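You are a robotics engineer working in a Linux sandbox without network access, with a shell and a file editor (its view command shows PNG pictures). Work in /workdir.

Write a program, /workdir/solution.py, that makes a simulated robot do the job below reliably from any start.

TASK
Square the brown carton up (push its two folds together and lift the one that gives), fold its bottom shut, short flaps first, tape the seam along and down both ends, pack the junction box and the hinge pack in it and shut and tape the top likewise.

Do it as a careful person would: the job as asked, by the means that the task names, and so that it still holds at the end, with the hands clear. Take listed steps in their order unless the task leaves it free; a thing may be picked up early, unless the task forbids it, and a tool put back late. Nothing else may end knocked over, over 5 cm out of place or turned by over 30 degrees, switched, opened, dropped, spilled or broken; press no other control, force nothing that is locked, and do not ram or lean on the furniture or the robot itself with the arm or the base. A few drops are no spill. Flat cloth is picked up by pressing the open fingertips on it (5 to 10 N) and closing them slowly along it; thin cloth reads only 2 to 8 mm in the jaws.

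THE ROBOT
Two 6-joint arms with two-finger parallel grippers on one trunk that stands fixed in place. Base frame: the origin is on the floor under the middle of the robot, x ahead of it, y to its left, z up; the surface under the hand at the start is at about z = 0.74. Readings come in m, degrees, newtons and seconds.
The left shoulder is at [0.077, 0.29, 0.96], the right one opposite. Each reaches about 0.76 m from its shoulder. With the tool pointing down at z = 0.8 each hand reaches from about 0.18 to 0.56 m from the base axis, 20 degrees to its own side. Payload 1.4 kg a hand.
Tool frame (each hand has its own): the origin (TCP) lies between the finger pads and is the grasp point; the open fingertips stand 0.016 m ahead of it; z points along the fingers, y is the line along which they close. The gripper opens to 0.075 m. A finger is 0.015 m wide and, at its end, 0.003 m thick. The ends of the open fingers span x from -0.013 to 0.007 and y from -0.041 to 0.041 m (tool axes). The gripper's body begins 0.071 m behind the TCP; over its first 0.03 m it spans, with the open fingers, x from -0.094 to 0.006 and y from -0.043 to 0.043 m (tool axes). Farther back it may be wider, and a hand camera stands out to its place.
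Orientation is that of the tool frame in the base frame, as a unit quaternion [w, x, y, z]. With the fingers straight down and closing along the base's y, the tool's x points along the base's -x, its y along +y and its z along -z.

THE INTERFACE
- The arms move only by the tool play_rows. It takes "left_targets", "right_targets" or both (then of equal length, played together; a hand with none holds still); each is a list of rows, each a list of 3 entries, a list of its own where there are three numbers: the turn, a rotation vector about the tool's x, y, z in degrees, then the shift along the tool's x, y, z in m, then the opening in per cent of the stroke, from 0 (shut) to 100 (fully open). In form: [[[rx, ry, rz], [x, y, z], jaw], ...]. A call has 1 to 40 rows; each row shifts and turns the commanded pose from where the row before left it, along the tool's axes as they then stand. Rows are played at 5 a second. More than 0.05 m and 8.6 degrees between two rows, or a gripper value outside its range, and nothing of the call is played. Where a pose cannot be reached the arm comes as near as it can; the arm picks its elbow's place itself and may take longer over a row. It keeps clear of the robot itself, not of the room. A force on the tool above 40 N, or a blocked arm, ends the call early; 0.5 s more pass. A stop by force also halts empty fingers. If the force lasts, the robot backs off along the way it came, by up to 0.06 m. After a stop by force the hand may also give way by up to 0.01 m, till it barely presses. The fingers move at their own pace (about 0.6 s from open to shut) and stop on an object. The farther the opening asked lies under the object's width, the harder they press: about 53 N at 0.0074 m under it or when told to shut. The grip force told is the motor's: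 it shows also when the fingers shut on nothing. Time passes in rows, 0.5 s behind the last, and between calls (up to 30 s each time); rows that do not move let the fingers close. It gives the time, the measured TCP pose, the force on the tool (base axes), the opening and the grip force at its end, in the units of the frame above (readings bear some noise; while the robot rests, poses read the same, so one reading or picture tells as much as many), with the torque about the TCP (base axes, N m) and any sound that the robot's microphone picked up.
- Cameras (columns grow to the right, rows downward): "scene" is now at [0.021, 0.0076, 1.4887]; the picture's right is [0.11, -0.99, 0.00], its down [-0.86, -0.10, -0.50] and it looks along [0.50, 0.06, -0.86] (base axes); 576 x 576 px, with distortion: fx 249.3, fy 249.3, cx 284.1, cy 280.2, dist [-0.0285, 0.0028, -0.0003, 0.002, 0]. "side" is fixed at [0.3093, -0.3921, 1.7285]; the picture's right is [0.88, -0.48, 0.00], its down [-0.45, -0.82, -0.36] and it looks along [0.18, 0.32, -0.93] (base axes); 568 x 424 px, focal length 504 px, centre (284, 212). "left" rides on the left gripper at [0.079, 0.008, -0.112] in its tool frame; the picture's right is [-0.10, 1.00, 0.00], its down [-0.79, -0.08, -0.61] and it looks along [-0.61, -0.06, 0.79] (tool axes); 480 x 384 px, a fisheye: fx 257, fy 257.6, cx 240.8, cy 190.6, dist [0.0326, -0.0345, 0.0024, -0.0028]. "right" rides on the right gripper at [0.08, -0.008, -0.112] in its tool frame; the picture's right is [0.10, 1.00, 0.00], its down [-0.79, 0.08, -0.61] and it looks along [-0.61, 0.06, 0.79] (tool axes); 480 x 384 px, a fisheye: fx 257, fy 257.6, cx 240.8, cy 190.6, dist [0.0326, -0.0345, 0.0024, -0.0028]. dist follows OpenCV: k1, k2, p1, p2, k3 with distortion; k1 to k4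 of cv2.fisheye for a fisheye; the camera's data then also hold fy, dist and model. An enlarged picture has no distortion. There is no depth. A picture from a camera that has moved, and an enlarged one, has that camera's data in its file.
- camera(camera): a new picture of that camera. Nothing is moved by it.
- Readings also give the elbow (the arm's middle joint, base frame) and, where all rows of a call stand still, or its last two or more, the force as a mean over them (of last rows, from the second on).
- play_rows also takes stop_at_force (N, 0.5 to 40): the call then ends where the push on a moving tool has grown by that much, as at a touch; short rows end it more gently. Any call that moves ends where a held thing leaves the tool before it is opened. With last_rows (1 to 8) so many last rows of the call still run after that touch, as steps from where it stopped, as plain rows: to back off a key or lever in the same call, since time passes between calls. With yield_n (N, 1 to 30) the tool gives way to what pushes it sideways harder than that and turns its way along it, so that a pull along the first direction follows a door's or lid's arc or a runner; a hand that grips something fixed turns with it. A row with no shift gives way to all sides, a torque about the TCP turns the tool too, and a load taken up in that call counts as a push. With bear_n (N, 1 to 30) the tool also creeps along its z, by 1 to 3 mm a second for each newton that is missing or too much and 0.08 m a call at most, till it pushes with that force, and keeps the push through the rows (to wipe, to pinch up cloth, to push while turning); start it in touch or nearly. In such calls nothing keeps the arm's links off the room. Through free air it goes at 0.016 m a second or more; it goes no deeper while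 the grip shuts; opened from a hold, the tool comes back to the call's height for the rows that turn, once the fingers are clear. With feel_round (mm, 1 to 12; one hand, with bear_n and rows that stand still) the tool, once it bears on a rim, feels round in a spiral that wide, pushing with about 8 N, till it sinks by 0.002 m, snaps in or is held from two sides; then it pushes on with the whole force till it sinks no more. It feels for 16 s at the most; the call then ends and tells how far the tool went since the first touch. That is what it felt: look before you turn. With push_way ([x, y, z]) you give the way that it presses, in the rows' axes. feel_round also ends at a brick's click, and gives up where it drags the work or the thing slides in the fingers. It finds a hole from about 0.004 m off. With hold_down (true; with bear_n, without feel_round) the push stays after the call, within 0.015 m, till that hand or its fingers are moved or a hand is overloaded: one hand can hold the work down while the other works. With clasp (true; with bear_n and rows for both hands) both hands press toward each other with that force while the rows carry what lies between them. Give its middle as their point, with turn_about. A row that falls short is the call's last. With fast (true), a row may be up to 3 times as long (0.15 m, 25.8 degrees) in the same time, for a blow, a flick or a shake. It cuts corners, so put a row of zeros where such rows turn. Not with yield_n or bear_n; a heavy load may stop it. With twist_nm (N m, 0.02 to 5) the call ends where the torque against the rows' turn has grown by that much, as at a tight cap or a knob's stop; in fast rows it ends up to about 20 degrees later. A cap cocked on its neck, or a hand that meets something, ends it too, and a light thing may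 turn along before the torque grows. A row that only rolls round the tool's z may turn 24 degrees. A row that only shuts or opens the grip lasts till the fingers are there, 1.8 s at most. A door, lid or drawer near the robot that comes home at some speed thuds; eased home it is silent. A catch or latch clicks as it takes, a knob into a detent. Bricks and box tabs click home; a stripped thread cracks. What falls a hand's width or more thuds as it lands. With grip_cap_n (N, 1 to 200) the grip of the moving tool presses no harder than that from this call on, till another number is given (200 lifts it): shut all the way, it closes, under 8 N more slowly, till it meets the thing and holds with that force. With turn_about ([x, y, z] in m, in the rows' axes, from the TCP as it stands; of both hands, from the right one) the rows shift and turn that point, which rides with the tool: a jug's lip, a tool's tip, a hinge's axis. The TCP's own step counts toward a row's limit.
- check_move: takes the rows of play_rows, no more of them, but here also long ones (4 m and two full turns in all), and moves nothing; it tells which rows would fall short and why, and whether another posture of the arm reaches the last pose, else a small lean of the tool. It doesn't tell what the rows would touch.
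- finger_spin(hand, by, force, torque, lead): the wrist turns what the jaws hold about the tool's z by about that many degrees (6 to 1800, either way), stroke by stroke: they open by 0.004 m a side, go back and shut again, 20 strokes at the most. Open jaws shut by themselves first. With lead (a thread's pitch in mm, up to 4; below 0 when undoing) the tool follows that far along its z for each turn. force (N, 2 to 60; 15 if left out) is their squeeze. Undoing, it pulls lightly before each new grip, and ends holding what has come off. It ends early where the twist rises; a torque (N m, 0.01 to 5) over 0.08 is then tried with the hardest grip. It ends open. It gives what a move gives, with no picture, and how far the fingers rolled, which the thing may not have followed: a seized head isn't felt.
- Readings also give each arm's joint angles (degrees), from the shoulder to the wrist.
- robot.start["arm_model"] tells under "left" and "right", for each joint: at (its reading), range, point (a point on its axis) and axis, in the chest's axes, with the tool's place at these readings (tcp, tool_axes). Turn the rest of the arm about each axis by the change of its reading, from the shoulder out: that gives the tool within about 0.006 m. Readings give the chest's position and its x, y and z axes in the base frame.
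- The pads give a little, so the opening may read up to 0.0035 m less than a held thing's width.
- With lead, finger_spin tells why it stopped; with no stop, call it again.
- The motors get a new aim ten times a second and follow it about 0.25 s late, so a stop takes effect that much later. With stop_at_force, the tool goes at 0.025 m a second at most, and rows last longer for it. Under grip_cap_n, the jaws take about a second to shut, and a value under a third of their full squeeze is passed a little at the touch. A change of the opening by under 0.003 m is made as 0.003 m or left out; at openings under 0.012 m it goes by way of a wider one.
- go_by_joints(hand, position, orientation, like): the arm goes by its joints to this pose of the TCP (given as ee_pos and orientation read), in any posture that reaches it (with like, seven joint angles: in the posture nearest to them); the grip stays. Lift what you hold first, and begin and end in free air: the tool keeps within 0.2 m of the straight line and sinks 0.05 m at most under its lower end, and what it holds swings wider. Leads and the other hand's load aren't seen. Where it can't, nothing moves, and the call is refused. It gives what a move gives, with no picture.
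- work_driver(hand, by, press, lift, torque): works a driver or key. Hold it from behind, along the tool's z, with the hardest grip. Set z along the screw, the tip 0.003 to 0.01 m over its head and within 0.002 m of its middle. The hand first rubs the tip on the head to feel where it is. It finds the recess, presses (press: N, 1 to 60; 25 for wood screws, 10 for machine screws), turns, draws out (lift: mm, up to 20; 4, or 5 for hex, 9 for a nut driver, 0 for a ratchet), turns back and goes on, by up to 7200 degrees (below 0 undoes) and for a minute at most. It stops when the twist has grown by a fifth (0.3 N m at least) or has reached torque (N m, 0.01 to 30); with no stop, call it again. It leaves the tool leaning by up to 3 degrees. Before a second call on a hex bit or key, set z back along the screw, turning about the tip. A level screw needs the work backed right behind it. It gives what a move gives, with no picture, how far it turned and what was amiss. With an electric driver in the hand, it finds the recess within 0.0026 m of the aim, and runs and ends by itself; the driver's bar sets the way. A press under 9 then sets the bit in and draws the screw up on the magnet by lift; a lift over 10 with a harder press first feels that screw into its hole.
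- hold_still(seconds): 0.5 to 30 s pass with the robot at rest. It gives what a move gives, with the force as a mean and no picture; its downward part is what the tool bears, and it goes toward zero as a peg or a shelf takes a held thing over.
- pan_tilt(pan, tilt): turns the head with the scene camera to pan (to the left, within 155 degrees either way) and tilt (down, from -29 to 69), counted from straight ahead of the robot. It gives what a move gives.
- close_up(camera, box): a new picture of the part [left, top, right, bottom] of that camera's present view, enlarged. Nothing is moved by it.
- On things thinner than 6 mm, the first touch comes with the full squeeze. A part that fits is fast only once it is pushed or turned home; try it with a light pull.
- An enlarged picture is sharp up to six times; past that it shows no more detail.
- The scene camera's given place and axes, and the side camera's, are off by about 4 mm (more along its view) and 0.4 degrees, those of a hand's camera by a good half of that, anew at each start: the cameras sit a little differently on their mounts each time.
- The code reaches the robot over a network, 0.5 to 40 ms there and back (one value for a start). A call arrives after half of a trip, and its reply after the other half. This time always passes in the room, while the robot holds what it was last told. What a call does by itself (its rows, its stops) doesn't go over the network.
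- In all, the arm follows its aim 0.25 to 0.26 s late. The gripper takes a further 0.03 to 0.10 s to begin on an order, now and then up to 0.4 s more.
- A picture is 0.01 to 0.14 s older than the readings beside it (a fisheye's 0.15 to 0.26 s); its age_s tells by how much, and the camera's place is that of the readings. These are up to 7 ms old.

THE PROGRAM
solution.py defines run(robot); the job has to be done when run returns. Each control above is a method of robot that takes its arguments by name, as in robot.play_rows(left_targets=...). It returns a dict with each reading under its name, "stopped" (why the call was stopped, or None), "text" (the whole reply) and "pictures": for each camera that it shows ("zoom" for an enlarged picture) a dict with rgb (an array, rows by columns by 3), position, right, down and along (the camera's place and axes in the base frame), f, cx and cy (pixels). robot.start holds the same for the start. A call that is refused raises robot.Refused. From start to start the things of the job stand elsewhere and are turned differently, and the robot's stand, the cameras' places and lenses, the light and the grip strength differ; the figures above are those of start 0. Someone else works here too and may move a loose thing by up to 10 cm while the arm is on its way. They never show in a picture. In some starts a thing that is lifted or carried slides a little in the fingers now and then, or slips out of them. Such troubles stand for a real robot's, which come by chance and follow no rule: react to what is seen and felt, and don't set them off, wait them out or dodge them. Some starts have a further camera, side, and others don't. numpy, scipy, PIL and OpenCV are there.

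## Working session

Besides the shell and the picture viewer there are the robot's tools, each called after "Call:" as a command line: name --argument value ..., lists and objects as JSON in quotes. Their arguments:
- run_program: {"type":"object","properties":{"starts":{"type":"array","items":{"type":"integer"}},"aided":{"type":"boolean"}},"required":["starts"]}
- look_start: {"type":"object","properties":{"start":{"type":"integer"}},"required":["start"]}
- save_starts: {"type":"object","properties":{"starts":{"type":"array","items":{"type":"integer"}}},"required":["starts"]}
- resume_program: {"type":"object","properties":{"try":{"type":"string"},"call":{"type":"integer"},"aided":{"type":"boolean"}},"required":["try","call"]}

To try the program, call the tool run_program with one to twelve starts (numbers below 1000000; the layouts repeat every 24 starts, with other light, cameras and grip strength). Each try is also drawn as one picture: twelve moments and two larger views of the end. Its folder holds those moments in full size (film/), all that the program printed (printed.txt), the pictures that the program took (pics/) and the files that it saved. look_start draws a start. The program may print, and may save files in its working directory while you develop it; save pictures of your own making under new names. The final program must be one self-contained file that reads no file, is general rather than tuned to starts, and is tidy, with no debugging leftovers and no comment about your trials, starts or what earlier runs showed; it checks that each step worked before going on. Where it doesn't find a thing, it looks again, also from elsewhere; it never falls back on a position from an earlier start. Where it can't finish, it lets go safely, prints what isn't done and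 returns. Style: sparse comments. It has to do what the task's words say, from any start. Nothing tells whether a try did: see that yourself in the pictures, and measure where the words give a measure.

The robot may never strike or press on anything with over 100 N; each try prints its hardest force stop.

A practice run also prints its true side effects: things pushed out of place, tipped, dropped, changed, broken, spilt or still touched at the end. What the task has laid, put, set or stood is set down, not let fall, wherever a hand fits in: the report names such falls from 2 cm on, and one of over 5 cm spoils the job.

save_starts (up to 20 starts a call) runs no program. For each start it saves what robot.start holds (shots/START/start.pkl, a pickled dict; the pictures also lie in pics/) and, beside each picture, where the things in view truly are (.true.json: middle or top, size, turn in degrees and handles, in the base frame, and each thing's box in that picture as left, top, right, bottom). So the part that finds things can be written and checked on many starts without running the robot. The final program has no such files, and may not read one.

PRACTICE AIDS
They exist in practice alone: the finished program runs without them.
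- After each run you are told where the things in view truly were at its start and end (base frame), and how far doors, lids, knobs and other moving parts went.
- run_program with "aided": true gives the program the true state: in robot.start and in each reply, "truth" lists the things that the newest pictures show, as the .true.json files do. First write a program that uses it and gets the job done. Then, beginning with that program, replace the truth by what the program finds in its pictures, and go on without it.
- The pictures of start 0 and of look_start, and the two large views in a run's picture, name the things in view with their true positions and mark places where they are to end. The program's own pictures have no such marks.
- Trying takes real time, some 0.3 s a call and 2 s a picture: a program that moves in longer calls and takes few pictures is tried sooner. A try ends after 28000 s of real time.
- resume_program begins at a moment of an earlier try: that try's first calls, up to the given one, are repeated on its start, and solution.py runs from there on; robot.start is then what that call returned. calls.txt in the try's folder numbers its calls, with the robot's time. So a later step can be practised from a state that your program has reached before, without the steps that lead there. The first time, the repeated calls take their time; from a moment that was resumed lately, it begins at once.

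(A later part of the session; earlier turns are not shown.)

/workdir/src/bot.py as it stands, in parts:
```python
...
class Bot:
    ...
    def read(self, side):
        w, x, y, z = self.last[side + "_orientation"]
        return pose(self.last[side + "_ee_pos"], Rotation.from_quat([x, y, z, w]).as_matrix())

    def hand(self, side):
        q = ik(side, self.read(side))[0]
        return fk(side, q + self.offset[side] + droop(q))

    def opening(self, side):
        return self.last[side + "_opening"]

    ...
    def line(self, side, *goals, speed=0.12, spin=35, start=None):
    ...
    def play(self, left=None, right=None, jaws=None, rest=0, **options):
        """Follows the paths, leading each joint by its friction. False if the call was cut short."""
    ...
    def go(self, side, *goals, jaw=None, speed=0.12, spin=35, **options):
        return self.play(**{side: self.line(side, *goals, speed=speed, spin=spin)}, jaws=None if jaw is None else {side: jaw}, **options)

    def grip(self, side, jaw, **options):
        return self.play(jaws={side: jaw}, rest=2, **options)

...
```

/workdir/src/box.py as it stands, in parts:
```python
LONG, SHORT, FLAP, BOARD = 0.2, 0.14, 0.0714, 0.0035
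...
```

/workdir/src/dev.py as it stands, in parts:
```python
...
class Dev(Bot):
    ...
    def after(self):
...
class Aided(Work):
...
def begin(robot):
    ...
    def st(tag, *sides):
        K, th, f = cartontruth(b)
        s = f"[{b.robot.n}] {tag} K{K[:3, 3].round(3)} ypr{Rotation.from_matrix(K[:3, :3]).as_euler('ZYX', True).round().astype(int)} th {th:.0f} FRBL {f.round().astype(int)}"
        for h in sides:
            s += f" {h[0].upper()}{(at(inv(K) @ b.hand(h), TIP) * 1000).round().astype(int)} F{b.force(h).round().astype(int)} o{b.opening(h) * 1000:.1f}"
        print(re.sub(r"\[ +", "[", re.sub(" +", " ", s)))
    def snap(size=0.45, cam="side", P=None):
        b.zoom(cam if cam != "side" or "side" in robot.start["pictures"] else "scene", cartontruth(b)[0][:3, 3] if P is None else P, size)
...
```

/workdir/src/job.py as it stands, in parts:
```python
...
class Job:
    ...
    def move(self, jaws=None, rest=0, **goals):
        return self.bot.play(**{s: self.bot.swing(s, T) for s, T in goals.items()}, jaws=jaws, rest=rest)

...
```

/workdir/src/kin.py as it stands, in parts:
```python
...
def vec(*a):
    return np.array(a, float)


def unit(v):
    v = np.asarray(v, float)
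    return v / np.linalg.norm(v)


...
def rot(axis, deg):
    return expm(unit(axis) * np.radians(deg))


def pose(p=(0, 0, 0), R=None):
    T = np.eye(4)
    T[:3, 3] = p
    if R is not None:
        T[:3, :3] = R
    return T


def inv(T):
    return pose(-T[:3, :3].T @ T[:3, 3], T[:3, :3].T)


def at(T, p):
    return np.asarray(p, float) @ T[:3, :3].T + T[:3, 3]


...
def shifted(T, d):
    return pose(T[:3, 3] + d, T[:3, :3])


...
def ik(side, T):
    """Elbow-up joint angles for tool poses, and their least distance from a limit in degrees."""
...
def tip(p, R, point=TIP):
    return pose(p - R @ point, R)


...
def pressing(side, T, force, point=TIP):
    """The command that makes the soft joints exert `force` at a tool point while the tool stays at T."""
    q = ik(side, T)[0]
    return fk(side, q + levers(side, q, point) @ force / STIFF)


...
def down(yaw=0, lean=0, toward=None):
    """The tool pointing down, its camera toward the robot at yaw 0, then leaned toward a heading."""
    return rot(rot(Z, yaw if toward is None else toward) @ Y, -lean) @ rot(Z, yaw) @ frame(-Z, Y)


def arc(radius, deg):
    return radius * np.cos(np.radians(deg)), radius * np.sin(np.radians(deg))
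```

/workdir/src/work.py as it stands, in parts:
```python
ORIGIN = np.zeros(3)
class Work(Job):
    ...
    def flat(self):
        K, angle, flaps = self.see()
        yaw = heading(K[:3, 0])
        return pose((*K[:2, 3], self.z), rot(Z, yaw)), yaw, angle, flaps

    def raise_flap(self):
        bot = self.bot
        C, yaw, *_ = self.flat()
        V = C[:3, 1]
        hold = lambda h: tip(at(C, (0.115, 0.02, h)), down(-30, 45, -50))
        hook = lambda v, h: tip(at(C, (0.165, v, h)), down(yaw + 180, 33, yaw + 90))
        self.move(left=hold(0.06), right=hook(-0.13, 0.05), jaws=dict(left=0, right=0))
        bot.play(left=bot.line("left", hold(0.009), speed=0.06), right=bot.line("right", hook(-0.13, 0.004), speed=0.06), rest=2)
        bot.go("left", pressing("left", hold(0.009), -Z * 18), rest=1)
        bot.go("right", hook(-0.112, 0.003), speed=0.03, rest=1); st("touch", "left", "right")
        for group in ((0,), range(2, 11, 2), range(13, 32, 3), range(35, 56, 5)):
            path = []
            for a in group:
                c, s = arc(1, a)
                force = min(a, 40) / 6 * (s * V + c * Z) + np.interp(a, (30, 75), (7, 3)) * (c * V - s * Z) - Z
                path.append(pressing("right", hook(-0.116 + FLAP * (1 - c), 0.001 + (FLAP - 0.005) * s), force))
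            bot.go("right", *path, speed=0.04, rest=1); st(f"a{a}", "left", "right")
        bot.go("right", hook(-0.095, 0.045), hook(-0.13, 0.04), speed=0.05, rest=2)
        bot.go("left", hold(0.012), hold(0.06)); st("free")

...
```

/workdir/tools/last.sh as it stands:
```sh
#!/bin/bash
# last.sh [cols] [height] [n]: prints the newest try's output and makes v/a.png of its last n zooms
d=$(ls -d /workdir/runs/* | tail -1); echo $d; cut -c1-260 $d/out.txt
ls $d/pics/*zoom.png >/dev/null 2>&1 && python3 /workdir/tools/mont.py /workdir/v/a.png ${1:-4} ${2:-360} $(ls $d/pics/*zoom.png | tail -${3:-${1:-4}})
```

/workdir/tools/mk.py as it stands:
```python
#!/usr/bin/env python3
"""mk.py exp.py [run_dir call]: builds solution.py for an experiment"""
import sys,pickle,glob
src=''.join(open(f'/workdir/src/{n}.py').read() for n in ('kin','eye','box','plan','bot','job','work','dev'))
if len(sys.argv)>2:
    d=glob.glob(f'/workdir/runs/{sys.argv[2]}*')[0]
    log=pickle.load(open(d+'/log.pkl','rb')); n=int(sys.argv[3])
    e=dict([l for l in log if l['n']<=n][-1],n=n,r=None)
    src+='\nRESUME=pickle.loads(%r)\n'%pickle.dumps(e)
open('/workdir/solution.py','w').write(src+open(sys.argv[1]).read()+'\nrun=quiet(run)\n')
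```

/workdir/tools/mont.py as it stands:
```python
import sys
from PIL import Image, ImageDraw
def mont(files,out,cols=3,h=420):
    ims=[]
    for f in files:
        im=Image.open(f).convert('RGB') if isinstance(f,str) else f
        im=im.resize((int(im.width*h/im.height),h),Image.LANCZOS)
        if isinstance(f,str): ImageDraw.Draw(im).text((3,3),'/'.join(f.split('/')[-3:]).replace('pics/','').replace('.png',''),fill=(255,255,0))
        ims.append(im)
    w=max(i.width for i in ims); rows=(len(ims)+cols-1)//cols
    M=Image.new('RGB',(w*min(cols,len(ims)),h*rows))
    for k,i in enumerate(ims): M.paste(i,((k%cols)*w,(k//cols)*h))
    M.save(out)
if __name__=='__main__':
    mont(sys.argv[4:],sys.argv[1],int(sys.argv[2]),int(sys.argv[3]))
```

```bash
cd /workdir; tools/last.sh 2 360
```

```text
/workdir/runs/034_start10
[32] touch K[0.485 -0.017 0.826] ypr[-84 2 0] th 2 FRBL [0 0 0 0 0 0 0 0] L[117 12 -67] F[-1 0 19] o0.0 R[163 -111 -67] F[-2 0 2] o0.0
[33] a0 K[0.484 -0.018 0.826] ypr[-83 2 0] th 2 FRBL [0 0 -2 0 0 0 0 0] L[117 11 -67] F[-1 0 19] o0.0 R[162 -107 -63] F[-5 0 -1] o0.0
[34] a10 K[0.484 -0.018 0.826] ypr[-83 2 0] th 2 FRBL [0 0 -9 0 0 0 0 0] L[117 11 -67] F[-1 1 18] o0.0 R[162 -107 -55] F[-4 0 -5] o0.0
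[35] a31 K[0.481 -0.02 0.826] ypr[-81 2 0] th 2 FRBL [0 0 -3 0 1 0 0 0] L[114 12 -67] F[-2 0 19] o0.0 R[139 -54 12] F[1 1 -1] o0.0
[36] a55 K[0.481 -0.02 0.826] ypr[-81 2 0] th 2 FRBL [0 0 -3 0 1 0 0 0] L[114 12 -67] F[0 1 19] o0.0 R[144 -42 23] F[-2 0 -1] o0.0
[38] free K[0.481 -0.017 0.822] ypr[-81 0 0] th 2 FRBL [0 0 -3 0 1 0 0 0]
!! stopped stopped in row 7 (right hand): the force on the tool passed its limit at 43 N (the readings are from after the stop); the commanded pose is now the measured one
[40] around K[0.481 -0.017 0.822] ypr[-81 0 0] th 2 FRBL [0 0 -3 0 0 0 0 0] L[-87 -21 -65] F[1 1 1] o0.0 R[169 -111 -59] F[-2 1 2] o41.0
[41] pinch K[0.481 -0.017 0.822] ypr[-81 0 0] th 2 FRBL [0 0 -3 0 0 0 0 0] L[-87 -21 -64] F[0 0 0] o0.0 R[168 -75 -39] F[-1 0 -2] o0.0
[42] lift15 K[0.481 -0.017 0.822] ypr[-81 0 0] th 2 FRBL [0 0 -3 0 0 0 0 0] L[-88 -20 -65] F[2 -1 3] o0.0 R[161 -58 18] F[1 1 -2] o0.0
[43] lift30 K[0.481 -0.017 0.822] ypr[-81 0 0] th 2 FRBL [0 0 -3 0 0 0 0 0] L[-88 -20 -65] F[1 -1 2] o0.0 R[141 -56 56] F[0 0 -3] o0.0
[44] lift45 K[0.481 -0.017 0.822] ypr[-81 0 0] th 2 FRBL [0 0 -3 0 0 0 0 0] L[-89 -20 -65] F[1 0 1] o0.0 R[116 -59 83] F[0 -2 -3] o0.0
[45] lift60 K[0.481 -0.017 0.822] ypr[-81 0 0] th 2 FRBL [0 0 -3 0 0 0 0 0] L[-90 -20 -62] F[0 0 2] o0.0 R[84 -62 101] F[2 -1 -2] o0.0
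[46] lift75 K[0.481 -0.017 0.822] ypr[-81 0 0] th 2 FRBL [0 0 -3 0 0 0 0 0] L[-86 -16 -60] F[-3 1 2] o0.0 R[49 -64 112] F[-2 -2 1] o0.0
[47] lift90 K[0.481 -0.017 0.822] ypr[-81 0 0] th 2 FRBL [0 0 -3 0 0 0 0 0] L[-84 -16 -59] F[-3 0 2] o0.0 R[12 -69 112] F[-2 -2 -1] o0.0
[48] lift100 K[0.481 -0.017 0.822] ypr[-81 0 0] th 2 FRBL [0 0 -3 0 0 0 0 0] L[-86 -19 -61] F[-3 0 2] o0.0 R[-11 -71 106] F[-2 -4 0] o0.0
[49] lift110 K[0.481 -0.017 0.822] ypr[-81 0 0] th 2 FRBL [0 0 -3 0 0 0 0 0] L[-86 -19 -61] F[-3 0 1] o0.0 R[-34 -73 99] F[-2 -4 0] o0.0
[50] lift118 K[0.481 -0.017 0.822] ypr[-81 0 0] th 2 FRBL [0 0 -3 0 0 0 0 0] L[-86 -19 -61] F[-3 1 1] o0.0 R[-51 -74 87] F[-1 -3 0] o0.0
[53] relax K[0.481 -0.017 0.822] ypr[-81 0 0] th 2 FRBL [0 0 -3 0 0 0 0 0] R[19 -70 106] F[2 3 -1] o0.0
[54] down K[0.481 -0.017 0.822] ypr[-81 0 0] th 2 FRBL [0 0 -3 0 0 0 0 0] R[18 -70 100] F[0 0 3] o0.0
[55] open K[0.481 -0.017 0.822] ypr[-81 0 0] th 2 FRBL [0 0 -3 0 0 0 0 0] R[18 -70 100] F[0 1 2] o44.5
[56] off K[0.481 -0.017 0.822] ypr[-81 0 0] th 2 FRBL [0 0 -3 0 0 0 0 0] R[18 -121 134] F[2 2 0] o44.5
[58] wait K[0.481 -0.017 0.822] ypr[-81 0 0] th 2 FRBL [0 0 -3 0 0 0 0 0]
```

View /workdir/v/a.png

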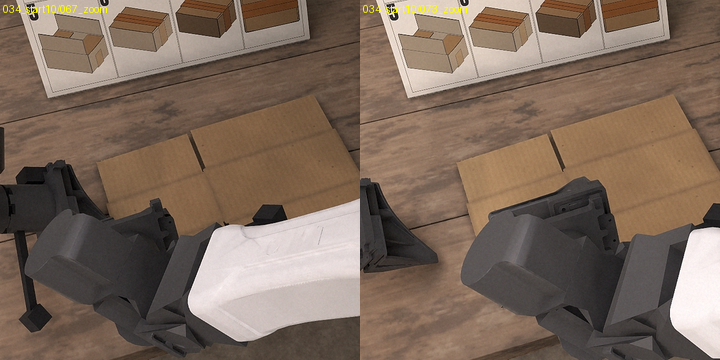

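```bash
cd /workdir; cat > tools/lib.py <<'E'
exec(''.join(open(f'/workdir/src/{n}.py').read() for n in ('kin','eye','box','plan','bot','job','work','dev')))
E
python3 - <<'E'
exec(open('/workdir/tools/lib.py').read())
LOWER=vec(0,0.0375,0.016)
for lean in (55,62,68):
  print('lean',lean)
  for x in (0.30,0.34,0.38,0.42):
    row=[]
    for y in (-0.25,-0.15,-0.05):
        r=[]
        for h in (20,35,50,65,80):
            best=[]
            for s in (1,-1):
                R=down(h+90*s,lean,h); best.append(ik('right',tip(vec(x,y,0.74),R,LOWER*[1,s,1]))[1])
            r.append('%3d/%3d'%tuple(best))
        row.append(' '.join(r))
    print(x,' | '.join(row))
E
```

```text
lean 55
0.3 -37/-28 -34/-11 -22/ 11 -49/ 29 -42/ 33 | -28/-29 -30/-18 -30/  0 -21/ 18 -29/ 31 | -25/-20 -28/-12 -25/  0 -17/ 18  -4/ 31
0.34 -26/-10 -23/  6 -13/ 24 -43/ 33 -48/ 33 | -18/-10 -19/  1 -14/ 18  -5/ 28 -31/ 35 | -11/ -3 -12/  5  -8/ 19   0/ 31  -4/ 41
0.38  -6/  8  -3/ 21 -11/ 32 -39/ 34 -53/ 33 |   0/  8  -1/ 19   5/ 27  -8/ 38 -33/ 34 |   5/ 13   5/ 24   9/ 32   9/ 40  -8/ 42
0.42  12/ 22   8/ 30 -10/ 40 -37/ 34 -56/ 33 |  17/ 23  17/ 28   8/ 37 -10/ 41 -35/ 34 |  22/ 20  22/ 32  20/ 41   6/ 50 -12/ 41
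lean 62
0.3 -67/-38 -63/-19 -31/  6 -59/ 26 -30/ 27 | -40/-40 -42/-27 -40/ -8 -27/ 16 -31/ 27 | -34/-28 -34/-20 -31/ -6 -23/ 12  -8/ 29
0.34 -38/-20 -32/ -1 -17/ 23 -49/ 26 -38/ 27 | -26/-20 -27/ -7 -22/ 11  -7/ 26 -33/ 27 | -19/-12 -19/ -2 -14/  9  -5/ 25  -2/ 37
0.38 -17/  0 -12/ 16 -10/ 31 -42/ 26 -44/ 26 |  -9/ -4  -9/  5  -2/ 24  -5/ 35 -34/ 27 |  -2/  4  -2/ 10   2/ 18  11/ 34  -6/ 35
0.42  -2/ 10   4/ 28  -8/ 34 -38/ 27 -49/ 26 |   8/  6   4/ 15  10/ 32  -7/ 35 -35/ 27 |  14/ 16  14/ 18  16/ 27   8/ 42  -9/ 34
lean 68
0.3 -164/-52 -76/-24 -38/  3 -53/ 20 -19/ 23 | -46/-58 -53/-45 -57/-16 -32/ 11 -33/ 21 | -40/-34 -39/-26 -35/-18 -27/  0 -12/ 24
0.34 -57/-33 -49/ -8 -22/ 18 -55/ 20 -27/ 22 | -32/-38 -37/-25 -35/ -1 -12/ 25 -33/ 21 | -24/-18 -24/-14 -19/ -6 -11/ 10   1/ 32
0.38 -36/-17 -27/  7  -7/ 26 -45/ 20 -34/ 21 | -15/-21 -23/-10 -17/  9  -2/ 29 -34/ 21 |  -8/ -4  -8/ -4  -6/  4   0/ 20  -2/ 30
0.42 -19/ -5 -11/ 14  -5/ 28 -38/ 21 -41/ 20 |  -6/ -8 -10/  1  -3/ 18  -3/ 29 -34/ 21 |   8/  2   4/  4   2/ 13  10/ 29  -5/ 29
```

```bash
cd /workdir; python3 - <<'E'
s=open('/workdir/src/work.py').read()
a=s.index("    def raise_flap(self):")
s=s[:a]+'''    def take_flap(self, back=0.0025):
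        bot = self.bot
        C, yaw, *_ = self.flat()
        R = down(yaw + 180, 50, yaw + 90)
        hold = lambda h: tip(at(C, (0.075, 0.02, h)), down(-30, 45, -50))
        edge = lambda v, h: tip(at(C, (0.125, v, h)), R, vec(0, 0.0375, 0.016))
        self.move(left=hold(0.06), right=edge(-0.13, 0.04), jaws=dict(left=0, right=100))
        bot.play(left=bot.line("left", hold(0.02), speed=0.06), right=bot.line("right", edge(-0.128, 0.004), speed=0.06), rest=1); st("table", "left", "right")
        bot.go("right", edge(-0.107, 0.003), speed=0.02, rest=1); st("touch", "right")
        bot.go("left", hold(0.009), pressing("left", hold(0.009), -Z * 16), speed=0.05, rest=1); st("press", "left", "right")
        print(at(inv(C) @ bot.hand("right"), vec(0, 0.0375, 0.016)))
        A = bot.cmd["right"] @ pose(-Z * back)
        bot.go("right", A, rest=1)
        print(at(inv(C) @ bot.hand("right"), vec(0, 0.0375, 0.016)))
        bot.go("right", A @ pose(-Y * 0.03), speed=0.02, rest=1); st("hooked", "right")
        snap(0.15, "right", at(bot.read("right"), vec(0, 0.03, 0.016)))
        bot.grip("right", 0, grip_cap_n=40); st("pinch", "right")
        bot.go("left", hold(0.012), hold(0.06)); st("free", "right")

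    def square(self):
        bot = self.bot
        C, yaw, _, flaps = self.flat()
        U = C[:3, 0]
        u, v, h = at(inv(C) @ bot.hand("right"), ORIGIN); print(u, v, h)
        pinch = lambda u, v, h, lean: pose(at(C, (u, v, h)), down(yaw + 180, lean, yaw + 90))
        stop = lambda u, h, a=0: tip(at(C, (u, -0.02, h)), down(yaw + 80, np.interp(a, (30, 100), (32, 55)), np.interp(a, (30, 100), (-45, -75))))
        self.move(left=stop(-0.085, 0.05))
        bot.go("left", stop(-0.085, 0.005), speed=0.05)

        def opened(a, push=20):
            c, s = arc(SHORT, a)
            return pressing("right", pinch(u - SHORT + c, v, 0.048 + s, np.interp(a, (0, 45), (50, 58))), (c * Z - s * U) * push + Z, ORIGIN)

        for a in (15, 30, 45, 60, 75, 90, 100, 110, 118):
            bot.play(left=bot.line("left", stop(np.interp(a, (45, 90), (-0.088, -0.085)), 0.005, a)), right=bot.line("right", opened(a), speed=0.05), rest=1); st(f"lift{a}", "left", "right")
        snap()
        bot.play(left=bot.line("left", stop(-0.15, 0.02, a), speed=0.05), right=bot.line("right", opened(95, 0), speed=0.05), rest=1); st("relax", "right")
        bot.go("right", shifted(bot.cmd["right"], -Z * 0.008), rest=1); st("down", "right")
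        bot.grip("right", 60); st("open", "right")
        bot.go("right", bot.cmd["right"] @ pose(-Z * 0.06), rest=2); st("off", "right")
        snap()


'''
open('/workdir/src/work.py','w').write(s)
E
cat > exp/e19.py <<'E'

def run(robot):
    b,j=begin(robot)
    j.take_flap()
    if b.opening("right")<0.001: return
    j.square()
    b.play(right=[b.cmd["right"]],rest=35); st("wait")
E
python3 tools/mk.py exp/e19.py 034 28; sed -n 27,30p runs/034*/calls.txt | cut -c1-100
```

```text
27 38.2 s play_rows
28 39.8 s play_rows
29 43.8 s play_rows
30 45.7 s play_rows
```

Call:
resume_program --try "034_start10" --call 28 --aided true

```text
start 10: the program ran to its end; ended at 90 s after 29 calls; force stops 0; side effects: carton left bottom is still touched; picture: runs/035_start10/film.png
truly, at the start (base frame, m): brown carton middle [0.485, -0.015, 0.75], turned -84.0 degrees; junction box middle [0.399, 0.188, 0.769], turned -84.0 degrees; brown carton inside top [0.446, -0.019, 0.822], turned -84.0 degrees; hinge pack middle [0.544, 0.283, 0.765], turned 23.0 degrees; brown carton right bottom flap middle [0.425, -0.192, 0.753], turned to -0.0 degrees (shut 90.0, open 0.0); red tape gun middle [0.555, -0.399, 0.777], turned 6.0 degrees; brown carton back bottom flap middle [0.418, -0.162, 0.759], turned to 0.0 degrees (shut 90.0, open 0.0); brown carton back wall middle [0.499, -0.154, 0.759], turned to 178.0 degrees (shut 90.0, open 0.0)
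truly, at the end (base frame, m): brown carton middle [0.5, 0.031, 0.756], turned -102.0 degrees; junction box middle [0.392, 0.347, 0.769], turned -85.0 degrees; brown carton inside top [0.46, 0.036, 0.827], turned -102.0 degrees; hinge pack middle [0.544, 0.283, 0.765], turned 23.0 degrees; brown carton left bottom flap middle [0.434, 0.094, 0.81], turned to 0.0 degrees (shut 90.0, open 0.0); brown carton left wall middle [0.51, 0.078, 0.81], turned to 43.6 degrees (shut 90.0, open 0.0); brown carton front bottom flap middle [0.42, 0.048, 0.756], turned to 0.2 degrees (shut 90.0, open 0.0); brown carton back bottom flap middle [0.398, -0.056, 0.855], turned to -7.6 degrees (shut 90.0, open 0.0); brown carton left top flap middle [0.585, 0.063, 0.811], turned to -1.3 degrees (shut 90.0, open 0.0); brown carton front top flap middle [0.579, 0.014, 0.756], turned to 1.2 degrees (shut 90.0, open 0.0); brown carton back wall middle [0.477, -0.073, 0.85], turned to 136.4 degrees (shut 90.0, open 0.0); brown carton right bottom flap middle [0.392, -0.103, 0.796], turned to -0.0 degrees (shut 90.0, open 0.0); brown carton right wall middle [0.467, -0.12, 0.796], turned to 43.6 degrees (shut 90.0, open 0.0); brown carton back top flap middle [0.557, -0.09, 0.851], turned to -1.2 degrees (shut 90.0, open 0.0); brown carton right top flap middle [0.543, -0.135, 0.797], turned to 1.2 degrees (shut 90.0, open 0.0); leaflet middle [0.829, -0.04, 0.881], turned -84.0 degrees
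truly, parts that move: brown carton right bottom flap turns from 90 (shut) to 0 (open) degrees: -0 at the start, -0 to -0 on the way, -0 at the end; brown carton back bottom flap turns from 90 (shut) to 0 (open) degrees: 0 at the start, -19.3 to 0 on the way, -7.6 at the end; brown carton back wall turns from 90 (shut) to 0 (open) degrees: 178 at the start, 75.2 to 178 on the way, 136.4 at the end; brown carton left bottom flap turns from 90 (shut) to 0 (open) degrees: 0 at the start, 0 to 0 on the way, 0 at the end; brown carton right wall turns from 90 (shut) to 0 (open) degrees: 2 at the start, 2 to 104.8 on the way, 43.6 at the end; brown carton left wall turns from 90 (shut) to 0 (open) degrees: 2 at the start, 2 to 104.9 on the way, 43.6 at the end; brown carton front bottom flap turns from 90 (shut) to 0 (open) degrees: 0 at the start, 0 to 0.2 on the way, 0.2 at the end; brown carton right top flap turns from 90 (shut) to 0 (open) degrees: -0 at the start, -0 to 1.3 on the way, 1.2 at the end
```

```bash
cd /workdir; tools/last.sh 3 360
```

```text
/workdir/runs/035_start10
[30] table K[0.485 -0.015 0.822] ypr[-84 0 0] th 2 FRBL [0 0 0 0 0 0 0 0] L[78 18 -50] F[0 -2 2] o0.0 R[127 -106 -41] F[-1 1 3] o74.9
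[31] touch K[0.485 -0.015 0.822] ypr[-84 0 0] th 2 FRBL [0 0 0 0 0 0 0 0] R[124 -81 -40] F[-1 -1 1] o74.9
[32] press K[0.485 -0.015 0.822] ypr[-84 0 0] th 2 FRBL [0 0 0 0 0 0 0 0] L[75 15 -65] F[-2 1 20] o0.0 R[124 -81 -40] F[-1 0 2] o74.9
[ 0.1241 -0.1051  0.0042]
[ 0.1274 -0.1126  0.0019]
[34] hooked K[0.485 -0.015 0.822] ypr[-84 0 0] th 2 FRBL [0 0 -3 0 0 0 0 0] R[125 -79 -35] F[-3 1 -4] o74.9
[37] pinch K[0.49 -0.015 0.822] ypr[-81 0 0] th 2 FRBL [0 0 -18 0 0 0 0 0] R[126 -99 -44] F[-4 0 -3] o4.2
[38] free K[0.516 -0.004 0.836] ypr[-80 1 -8] th 2 FRBL [0 0 -13 0 2 0 -1 -2] R[127 -102 -48] F[-1 -1 -2] o3.5
0.12587754929141107 -0.11964764281919071 0.06316808240436989
[41] lift15 K[0.514 -0.005 0.83 ] ypr[-79 -3 -4] th 16 FRBL [0 0 -17 0 4 0 -1 -2] L[-88 -9 -63] F[1 0 3] o0.0 R[119 -101 -9] F[2 2 -4] o2.9
[42] lift30 K[0.514 -0.006 0.829] ypr[-79 -3 -3] th 33 FRBL [0 0 -19 0 3 0 -1 -1] L[-89 -10 -61] F[-1 1 5] o0.0 R[103 -101 30] F[2 -1 -6] o2.9
[43] lift45 K[0.515 -0.008 0.83 ] ypr[-81 -3 -3] th 46 FRBL [0 0 -19 0 3 0 -1 -1] L[-91 -11 -60] F[1 1 4] o0.0 R[83 -102 55] F[1 -2 -4] o2.6
[44] lift60 K[0.514 -0.008 0.832] ypr[-84 -4 -5] th 57 FRBL [0 0 -19 0 4 0 -1 -1] L[-95 -10 -61] F[-1 2 5] o0.0 R[62 -102 73] F[0 -2 -4] o2.6
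[45] lift75 K[0.511 -0.006 0.844] ypr[-90 -5 -10] th 66 FRBL [0 0 -13 0 4 0 -1 -1] L[-96 -6 -82] F[-2 3 1] o0.0 R[43 -105 76] F[0 -7 2] o2.2
[46] lift90 K[0.505 -0.001 0.842] ypr[-92 -5 -8] th 78 FRBL [0 0 -13 0 4 0 -1 -1] L[-94 -8 -84] F[-2 3 1] o0.0 R[14 -106 87] F[0 -5 1] o2.6
[47] lift100 K[0.5 -0. 0.84] ypr[-94 -5 -7] th 86 FRBL [0 0 -12 0 4 0 -1 -1] L[-94 -9 -85] F[-4 1 1] o0.0 R[-6 -107 90] F[-2 -5 0] o2.6
[48] lift110 K[0.497 -0.001 0.839] ypr[-95 -5 -6] th 97 FRBL [0 0 -11 0 2 0 -1 -1] L[-94 -9 -85] F[-3 0 0] o0.0 R[-32 -107 88] F[-1 -5 2] o2.6
[49] lift118 K[0.494 -0.002 0.839] ypr[-96 -4 -5] th 105 FRBL [0 0 -10 0 1 0 -1 -1] L[-93 -9 -85] F[-3 2 0] o0.0 R[-51 -108 84] F[-1 -3 1] o2.6
[52] relax K[0.511 0.034 0.843] ypr[-97 -8 -7] th 62 FRBL [0 0 -10 0 3 1 -1 -1] R[53 -105 71] F[1 3 0] o2.6
[53] down K[0.512 0.035 0.842] ypr[-97 -7 -6] th 61 FRBL [0 0 -10 0 3 1 -1 -1] R[54 -105 70] F[-1 -1 2] o2.6
[54] open K[0.499 0.028 0.828] ypr[-102 3 0] th 44 FRBL [0 0 -8 0 1 1 -1 -1] R[35 -83 100] F[-1 0 1] o45.1
[55] off K[0.499 0.028 0.827] ypr[-102 3 0] th 44 FRBL [0 0 -8 0 1 1 -1 -1] R[53 -131 130] F[1 2 0] o45.1
[57] wait K[0.499 0.028 0.827] ypr[-102 3 0] th 44 FRBL [0 0 -8 0 1 1 -1 -1]
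```

View /workdir/v/a.png

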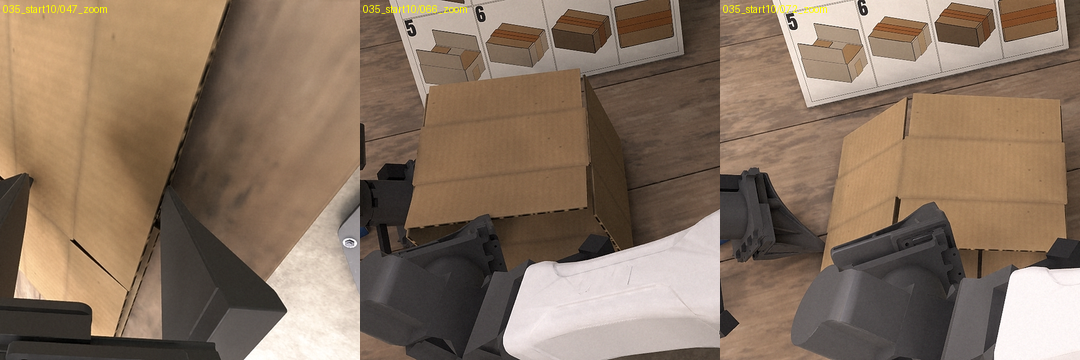

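```bash
cd /workdir; cat > exp/e20.py <<'E'

def run(robot):
    b,j=begin(robot); bot=b
    C=pose([0.514,-0.006,j.z],rot(Z,-80)); yaw=-80; U=C[:3,0]
    u,v=0.126,-0.118
    pinch = lambda u, v, h, lean: pose(at(C, (u, v, h)), down(yaw + 180, lean, yaw + 90))
    stop = lambda u, h, a=0: tip(at(C, (u, -0.035, h)), down(yaw + 80, np.interp(a, (30, 100), (32, 55)), np.interp(a, (30, 100), (-45, -75))))
    def opened(a, push=20, dz=0):
        c, s = arc(SHORT, a)
        return pressing("right", pinch(u - SHORT + c, v, 0.03 + s+dz, 58), (c * Z - s * U) * push, ORIGIN)
    def free(tag):
        bot.play(left=bot.line("left", stop(-0.17, 0.02, 100), speed=0.05), right=bot.line("right", opened(80, 0, 0.07), speed=0.08), rest=1); st(tag)
    for top,wait in ((100,0),(100,10),(100,30),(100,60),(125,0),(125,30)):
        bot.go("right",opened(45,0,0.05),speed=0.08)
        bot.go("left",stop(-0.1,0.005,60))
        bot.go("right",opened(45,0),speed=0.05)
        for a in (60,80,top):
            bot.play(left=bot.line("left", stop(-0.09, 0.005, a)), right=bot.line("right", opened(a), speed=0.05), rest=1)
        st(f"top{top}","left","right")
        for i in range(0,wait,30): b.last=b.robot.hold_still(seconds=min(30,wait)); b.after()
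        if wait: st(f"waited{wait}","right")
        free("free")
    b.last=b.robot.hold_still(seconds=30); b.after(); free("later")
    snap()
E
python3 tools/mk.py exp/e20.py 035 43
```

```text
(no output)
```

Call:
resume_program --try "035_start10" --call 43 --aided true

```text
start 10: the program ran to its end; ended at 307 s after 51 calls; force stops 0; side effects: none; picture: runs/036_start10/film.png
truly, at the start (base frame, m): brown carton middle [0.485, -0.015, 0.75], turned -84.0 degrees; junction box middle [0.399, 0.188, 0.769], turned -84.0 degrees; brown carton inside top [0.446, -0.019, 0.822], turned -84.0 degrees; hinge pack middle [0.544, 0.283, 0.765], turned 23.0 degrees; brown carton right bottom flap middle [0.425, -0.192, 0.753], turned to -0.0 degrees (shut 90.0, open 0.0); red tape gun middle [0.555, -0.399, 0.777], turned 6.0 degrees; brown carton back bottom flap middle [0.418, -0.162, 0.759], turned to 0.0 degrees (shut 90.0, open 0.0); brown carton back wall middle [0.499, -0.154, 0.759], turned to 178.0 degrees (shut 90.0, open 0.0)
truly, at the end (base frame, m): brown carton middle [0.51, -0.068, 0.75], turned -108.0 degrees; junction box middle [0.392, 0.347, 0.769], turned -85.0 degrees; brown carton inside top [0.472, -0.056, 0.822], turned -108.0 degrees; hinge pack middle [0.544, 0.283, 0.765], turned 23.0 degrees; brown carton left bottom flap middle [0.45, -0.004, 0.793], turned to 1.2 degrees (shut 90.0, open 0.0); brown carton back bottom flap middle [0.398, -0.153, 0.836], turned to -4.9 degrees (shut 90.0, open 0.0); brown carton front bottom flap middle [0.433, -0.043, 0.751], turned to 0.8 degrees (shut 90.0, open 0.0); brown carton left wall middle [0.523, -0.027, 0.793], turned to 34.5 degrees (shut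 90.0, open 0.0); brown carton back wall middle [0.475, -0.178, 0.833], turned to 145.5 degrees (shut 90.0, open 0.0); brown carton right bottom flap middle [0.388, -0.196, 0.79], turned to -0.0 degrees (shut 90.0, open 0.0); brown carton left top flap middle [0.597, -0.05, 0.794], turned to -1.3 degrees (shut 90.0, open 0.0); brown carton right wall middle [0.461, -0.219, 0.79], turned to 34.5 degrees (shut 90.0, open 0.0); brown carton back top flap middle [0.552, -0.203, 0.834], turned to -1.1 degrees (shut 90.0, open 0.0); brown carton front top flap middle [0.588, -0.093, 0.751], turned to 1.2 degrees (shut 90.0, open 0.0); brown carton right top flap middle [0.535, -0.243, 0.791], turned to 1.3 degrees (shut 90.0, open 0.0); leaflet middle [0.829, -0.04, 0.881], turned -84.0 degrees
truly, parts that move: brown carton right bottom flap turns from 90 (shut) to 0 (open) degrees: -0 at the start, -0 to -0 on the way, -0 at the end; brown carton back bottom flap turns from 90 (shut) to 0 (open) degrees: 0 at the start, -19.3 to 0 on the way, -4.9 at the end; brown carton back wall turns from 90 (shut) to 0 (open) degrees: 178 at the start, 93.6 to 178 on the way, 145.5 at the end; brown carton front bottom flap turns from 90 (shut) to 0 (open) degrees: 0 at the start, 0 to 0.9 on the way, 0.8 at the end; brown carton back top flap turns from 90 (shut) to 0 (open) degrees: 0 at the start, -1.3 to 0 on the way, -1.1 at the end; brown carton left bottom flap turns from 90 (shut) to 0 (open) degrees: 0 at the start, 0 to 3.7 on the way, 1.2 at the end; brown carton left wall turns from 90 (shut) to 0 (open) degrees: 2 at the start, 2 to 86.4 on the way, 34.5 at the end; brown carton front top flap turns from 90 (shut) to 0 (open) degrees: 0 at the start, 0 to 3.9 on the way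, 1.2 at the end
```

```bash
cd /workdir; tools/last.sh 1 360
```

```text
/workdir/runs/036_start10
[49] top100 K[0.507 0.008 0.842] ypr[-94 0 -8] th 86 FRBL [0 0 -3 0 1 0 -1 -1] L[-79 -36 -100] F[-4 3 1] o0.0 R[-7 -108 78] F[-1 -5 4] o2.9
[50] free K[0.493 0.034 0.873] ypr[-92 -9 -23] th 46 FRBL [0 0 -8 0 2 0 -1 -1]
[56] top100 K[0.507 -0.01 0.838] ypr[-105 -4 -6] th 82 FRBL [0 0 -3 3 2 0 -1 -1] L[-88 -59 -90] F[-3 2 0] o0.0 R[2 -111 77] F[-1 -5 3] o2.9
[57] waited10 K[0.507 -0.01 0.838] ypr[-106 -4 -6] th 83 FRBL [0 0 -3 3 2 0 -1 -1] R[1 -111 77] F[-1 -5 3] o2.9
[58] free K[0.51 0.01 0.874] ypr[-102 -14 -19] th 45 FRBL [1 0 -8 2 2 0 -1 -1]
[64] top100 K[0.501 -0.036 0.839] ypr[-121 -9 -2] th 79 FRBL [1 0 -4 4 1 0 -1 -1] L[-99 -90 -78] F[-3 2 0] o0.0 R[10 -115 78] F[-2 -5 3] o1.9
[65] waited30 K[0.51 -0.068 0.822] ypr[-108 0 0] th 34 FRBL [1 0 -5 1 1 0 -1 -1] R[-59 -132 91] F[-1 -3 1] o0.0
!! stopped stopped in row 1 (right hand): the held thing left the tool; the commanded pose is now the measured one
[66] free K[0.51 -0.068 0.822] ypr[-108 0 0] th 34 FRBL [1 0 -5 1 1 0 -1 -1]
[72] top100 K[0.51 -0.068 0.822] ypr[-108 0 0] th 34 FRBL [1 0 -5 1 1 0 -1 -1] L[-125 -89 -67] F[-3 -1 2] o0.0 R[-59 -136 86] F[-1 -4 0] o0.0
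[74] waited60 K[0.51 -0.068 0.822] ypr[-108 0 0] th 34 FRBL [1 0 -5 1 1 0 -1 -1] R[-60 -136 86] F[-1 -3 0] o0.0
[75] free K[0.51 -0.068 0.822] ypr[-108 0 0] th 34 FRBL [1 0 -5 1 1 0 -1 -1]
[81] top125 K[0.51 -0.068 0.822] ypr[-108 0 0] th 34 FRBL [1 0 -5 1 1 0 -1 -1] L[-126 -88 -67] F[-2 1 2] o0.0 R[-104 -162 55] F[-1 -3 0] o0.0
[82] free K[0.51 -0.068 0.822] ypr[-108 0 0] th 34 FRBL [1 0 -5 1 1 0 -1 -1]
[88] top125 K[0.51 -0.068 0.822] ypr[-108 0 0] th 34 FRBL [1 0 -5 1 1 0 -1 -1] L[-125 -88 -67] F[-3 0 2] o0.0 R[-106 -163 57] F[-1 -4 1] o0.0
[89] waited30 K[0.51 -0.068 0.822] ypr[-108 0 0] th 34 FRBL [1 0 -5 1 1 0 -1 -1] R[-106 -162 57] F[-1 -3 1] o0.0
[90] free K[0.51 -0.068 0.822] ypr[-108 0 0] th 34 FRBL [1 0 -5 1 1 0 -1 -1]
[92] later K[0.51 -0.068 0.822] ypr[-108 0 0] th 34 FRBL [1 0 -5 1 1 0 -1 -1]
```

```bash
cd /workdir; python3 - <<'E'
s=open('/workdir/src/work.py').read()
s+='''    def push_folds(self):
        bot = self.bot
        C, yaw, angle, _ = self.flat()
        U = C[:3, 0]
        stop = lambda u, h: tip(at(C, (u, -0.01, h)), down(yaw + 90, 55, yaw + 20))

        def push(a, force=0.0, off=0.0):
            c, s = arc(1, a)
            u, h = (SHORT * c + 0.006, SHORT * s - 0.02) if a < 90 else (0.12 * c + 0.006 * s, 0.12 * s - 0.004 * c)
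            along = (c * Z - s * U) - (c * U + s * Z) * np.interp(a, (20, 90, 130, 175), (2, 0.8, 0.8, 0))
            return pressing("right", tip(at(C, (0.1 + u + off, -0.01, BOARD + h)), down(yaw + 90, 25, yaw + 150)), unit(along) * force)

        self.move(left=stop(-0.12, 0.05), right=shifted(push(angle, 0, 0.025), Z * 0.05), jaws=dict(left=0, right=0))
        bot.play(left=bot.line("left", stop(-0.115, 0.004), stop(-0.098, 0.003), speed=0.05), right=bot.line("right", push(angle, 0, 0.02), push(angle), speed=0.05)); st("ready", "left", "right")
        for a in (45, 60, 75, 90, 105, 120, 130, 145, 160, 170, 178):
            left = pressing("left", stop(-0.102, 0.003), U * 2) if a <= 120 else stop(-0.13 if a == 130 else -0.27, 0.004 if a == 130 else 0.05)
            bot.play(left=bot.line("left", left), right=bot.line("right", push(a, 1.5 + a / 45), speed=0.05), rest=1); st(f"a{a}", "left", "right")
            if a in (120, 178): snap()
        bot.go("right", *[push(a, (a - 80) / 25) for a in range(170, 75, -10)], push(80, 0, 0.04), speed=0.06, rest=2); st("free", "right")
        snap()


'''
s=s.replace("        snap()\n\n\n    def push_folds","        snap()\n\n    def push_folds")
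open('/workdir/src/work.py','w').write(s)
E
cat > exp/e21.py <<'E'

def run(robot):
    b,j=begin(robot)
    b.go("right",b.cmd["right"]@pose(-Z*0.03),shifted(b.cmd["right"],vec(-0.02,-0.1,0.12)),pose((0.4,-0.3,0.95),down(0,20)))
    j.push_folds()
E
python3 tools/mk.py exp/e21.py 036 66
```

```text
(no output)
```

Call:
resume_program --try "036_start10" --call 66 --aided true

```text
start 10: the program ran to its end; ended at 174 s after 19 calls; force stops 0; side effects: none; picture: runs/037_start10/film.png
truly, at the start (base frame, m): brown carton middle [0.485, -0.015, 0.75], turned -84.0 degrees; junction box middle [0.399, 0.188, 0.769], turned -84.0 degrees; brown carton inside top [0.446, -0.019, 0.822], turned -84.0 degrees; hinge pack middle [0.544, 0.283, 0.765], turned 23.0 degrees; brown carton right bottom flap middle [0.425, -0.192, 0.753], turned to -0.0 degrees (shut 90.0, open 0.0); red tape gun middle [0.555, -0.399, 0.777], turned 6.0 degrees; brown carton back bottom flap middle [0.418, -0.162, 0.759], turned to 0.0 degrees (shut 90.0, open 0.0); brown carton back wall middle [0.499, -0.154, 0.759], turned to 178.0 degrees (shut 90.0, open 0.0)
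truly, at the end (base frame, m): brown carton middle [0.561, 0.003, 0.75], turned -110.0 degrees; junction box middle [0.392, 0.347, 0.769], turned -85.0 degrees; brown carton inside top [0.524, 0.016, 0.822], turned -110.0 degrees; hinge pack middle [0.544, 0.283, 0.765], turned 23.0 degrees; brown carton left bottom flap middle [0.523, 0.124, 0.822], turned to 1.1 degrees (shut 90.0, open 0.0); brown carton left wall middle [0.596, 0.099, 0.822], turned to 90.0 degrees (shut 90.0, open 0.0); brown carton right bottom flap middle [0.454, -0.067, 0.822], turned to 0.4 degrees (shut 90.0, open 0.0); brown carton right wall middle [0.527, -0.093, 0.822], turned to 90.0 degrees (shut 90.0, open 0.0); brown carton left top flap middle [0.669, 0.073, 0.822], turned to -1.3 degrees (shut 90.0, open 0.0); brown carton front bottom flap middle [0.485, 0.03, 0.751], turned to 0.8 degrees (shut 90.0, open 0.0); brown carton back bottom flap middle [0.485, 0.03, 0.897], turned to -5.0 degrees (shut 90.0, open 0.0); brown carton right top flap middle [0.6, -0.118, 0.822], turned to 1.2 degrees (shut 90.0, open 0.0); brown carton back wall middle [0.561, 0.003, 0.894], turned to 90.0 degrees (shut 90.0, open 0.0); red tape gun middle [0.555, -0.399, 0.777], turned 6.0 degrees; brown carton front top flap middle [0.638, -0.025, 0.751], turned to 1.0 degrees (shut 90.0, open 0.0); brown carton back top flap middle [0.638, -0.025, 0.895], turned to -1.1 degrees (shut 90.0, open 0.0)
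truly, parts that move: brown carton right bottom flap turns from 90 (shut) to 0 (open) degrees: -0 at the start, -0 to 0.4 on the way, 0.4 at the end; brown carton back bottom flap turns from 90 (shut) to 0 (open) degrees: 0 at the start, -19.3 to 0 on the way, -5 at the end; brown carton back wall turns from 90 (shut) to 0 (open) degrees: 178 at the start, 45 to 178 on the way, 90 at the end; brown carton left wall turns from 90 (shut) to 0 (open) degrees: 45.9 at the start, 11.7 to 135 on the way, 90 at the end; brown carton left bottom flap turns from 90 (shut) to 0 (open) degrees: 0 at the start, 0 to 3.7 on the way, 1.1 at the end; brown carton left top flap turns from 90 (shut) to 0 (open) degrees: -1.4 at the start, -1.4 to -1.3 on the way, -1.3 at the end; brown carton front bottom flap turns from 90 (shut) to 0 (open) degrees: 0 at the start, 0 to 0.9 on the way, 0.8 at the end; brown carton front top flap turns from 90 (shut) to 0 (open) degrees: 2.6 at the start, 1 to 2.6 on the way, 1 at the end
```

```bash
cd /workdir; tools/last.sh 3 360
```

```text
/workdir/runs/037_start10
[69] ready K[0.51 -0.069 0.822] ypr[-108 0 0] th 34 FRBL [1 0 -5 1 1 0 -1 -1] L[-97 -9 -66] F[5 1 1] o0.0 R[220 -9 -10] F[-3 0 1] o0.0
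[70] a45 K[0.51 -0.067 0.822] ypr[-108 0 0] th 42 FRBL [1 0 -5 1 1 0 -1 -1] L[-93 -10 -62] F[0 1 2] o0.0 R[201 -12 8] F[0 -1 -1] o0.0
[71] a60 K[0.511 -0.067 0.822] ypr[-108 0 0] th 56 FRBL [1 0 -5 1 1 0 -1 -1] L[-95 -10 -61] F[-1 3 2] o0.0 R[174 -12 29] F[-1 -2 -1] o0.0
[72] a75 K[0.51 -0.069 0.822] ypr[-108 0 0] th 73 FRBL [1 0 -5 1 1 0 -1 -1] L[-98 -10 -61] F[-1 3 1] o0.0 R[136 -13 44] F[-4 -3 0] o0.0
[73] a90 K[0.508 -0.072 0.822] ypr[-108 0 0] th 90 FRBL [1 0 -5 1 1 0 -1 -1] L[-101 -10 -61] F[-1 3 1] o0.0 R[100 -14 46] F[-4 -3 0] o0.0
[74] a105 K[0.506 -0.074 0.822] ypr[-109 0 0] th 106 FRBL [1 0 -5 1 1 0 -1 -1] L[-104 -10 -62] F[-2 2 -1] o0.0 R[70 -14 39] F[-5 -3 0] o0.0
[75] a120 K[0.505 -0.076 0.823] ypr[-110 0 0] th 118 FRBL [1 0 -5 1 1 0 -1 -1] L[-107 -10 -63] F[0 2 0] o0.0 R[49 -15 27] F[-6 -4 3] o0.0
[78] a130 K[0.512 -0.057 0.822] ypr[-110 0 0] th 124 FRBL [1 0 -5 1 1 1 -1 -1] L[-124 -11 -68] F[-6 0 2] o0.0 R[45 -14 15] F[-4 -3 3] o0.0
!! limit left -16.8 [  3.  78. -59.  72.  55.  22.]
[79] a145 K[0.517 -0.048 0.822] ypr[-110 0 0] th 135 FRBL [1 0 -5 1 1 1 -1 -1] L[-238 -48 -31] F[6 1 -1] o0.0 R[35 -14 -2] F[-5 -3 6] o0.0
!! limit left -16.8 [  3.  78. -59.  72.  55.  22.]
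[80] a160 K[0.536 -0.025 0.822] ypr[-109 0 0] th 135 FRBL [1 0 -5 1 1 1 -1 -1] L[-210 -58 -31] F[6 1 -2] o0.0 R[36 -15 -3] F[-5 -4 13] o0.0
!! limit left -16.8 [  3.  78. -59.  72.  55.  22.]
[81] a170 K[0.55 -0.011 0.822] ypr[-109 0 0] th 135 FRBL [1 0 -5 1 1 1 -1 -1] L[-192 -66 -31] F[6 1 -1] o0.0 R[37 -15 -4] F[-6 -5 17] o0.0
!! limit left -16.8 [  3.  78. -59.  72.  55.  22.]
[82] a178 K[0.562 0.001 0.822] ypr[-109 0 0] th 135 FRBL [1 0 -5 1 1 1 -1 -1] L[-177 -73 -31] F[5 2 -2] o0.0 R[39 -15 -6] F[-5 -5 20] o0.0
[84] free K[0.561 0.003 0.822] ypr[-110 0 0] th 90 FRBL [1 0 -5 1 1 1 -1 -1] R[255 -31 42] F[3 0 0] o0.0
```

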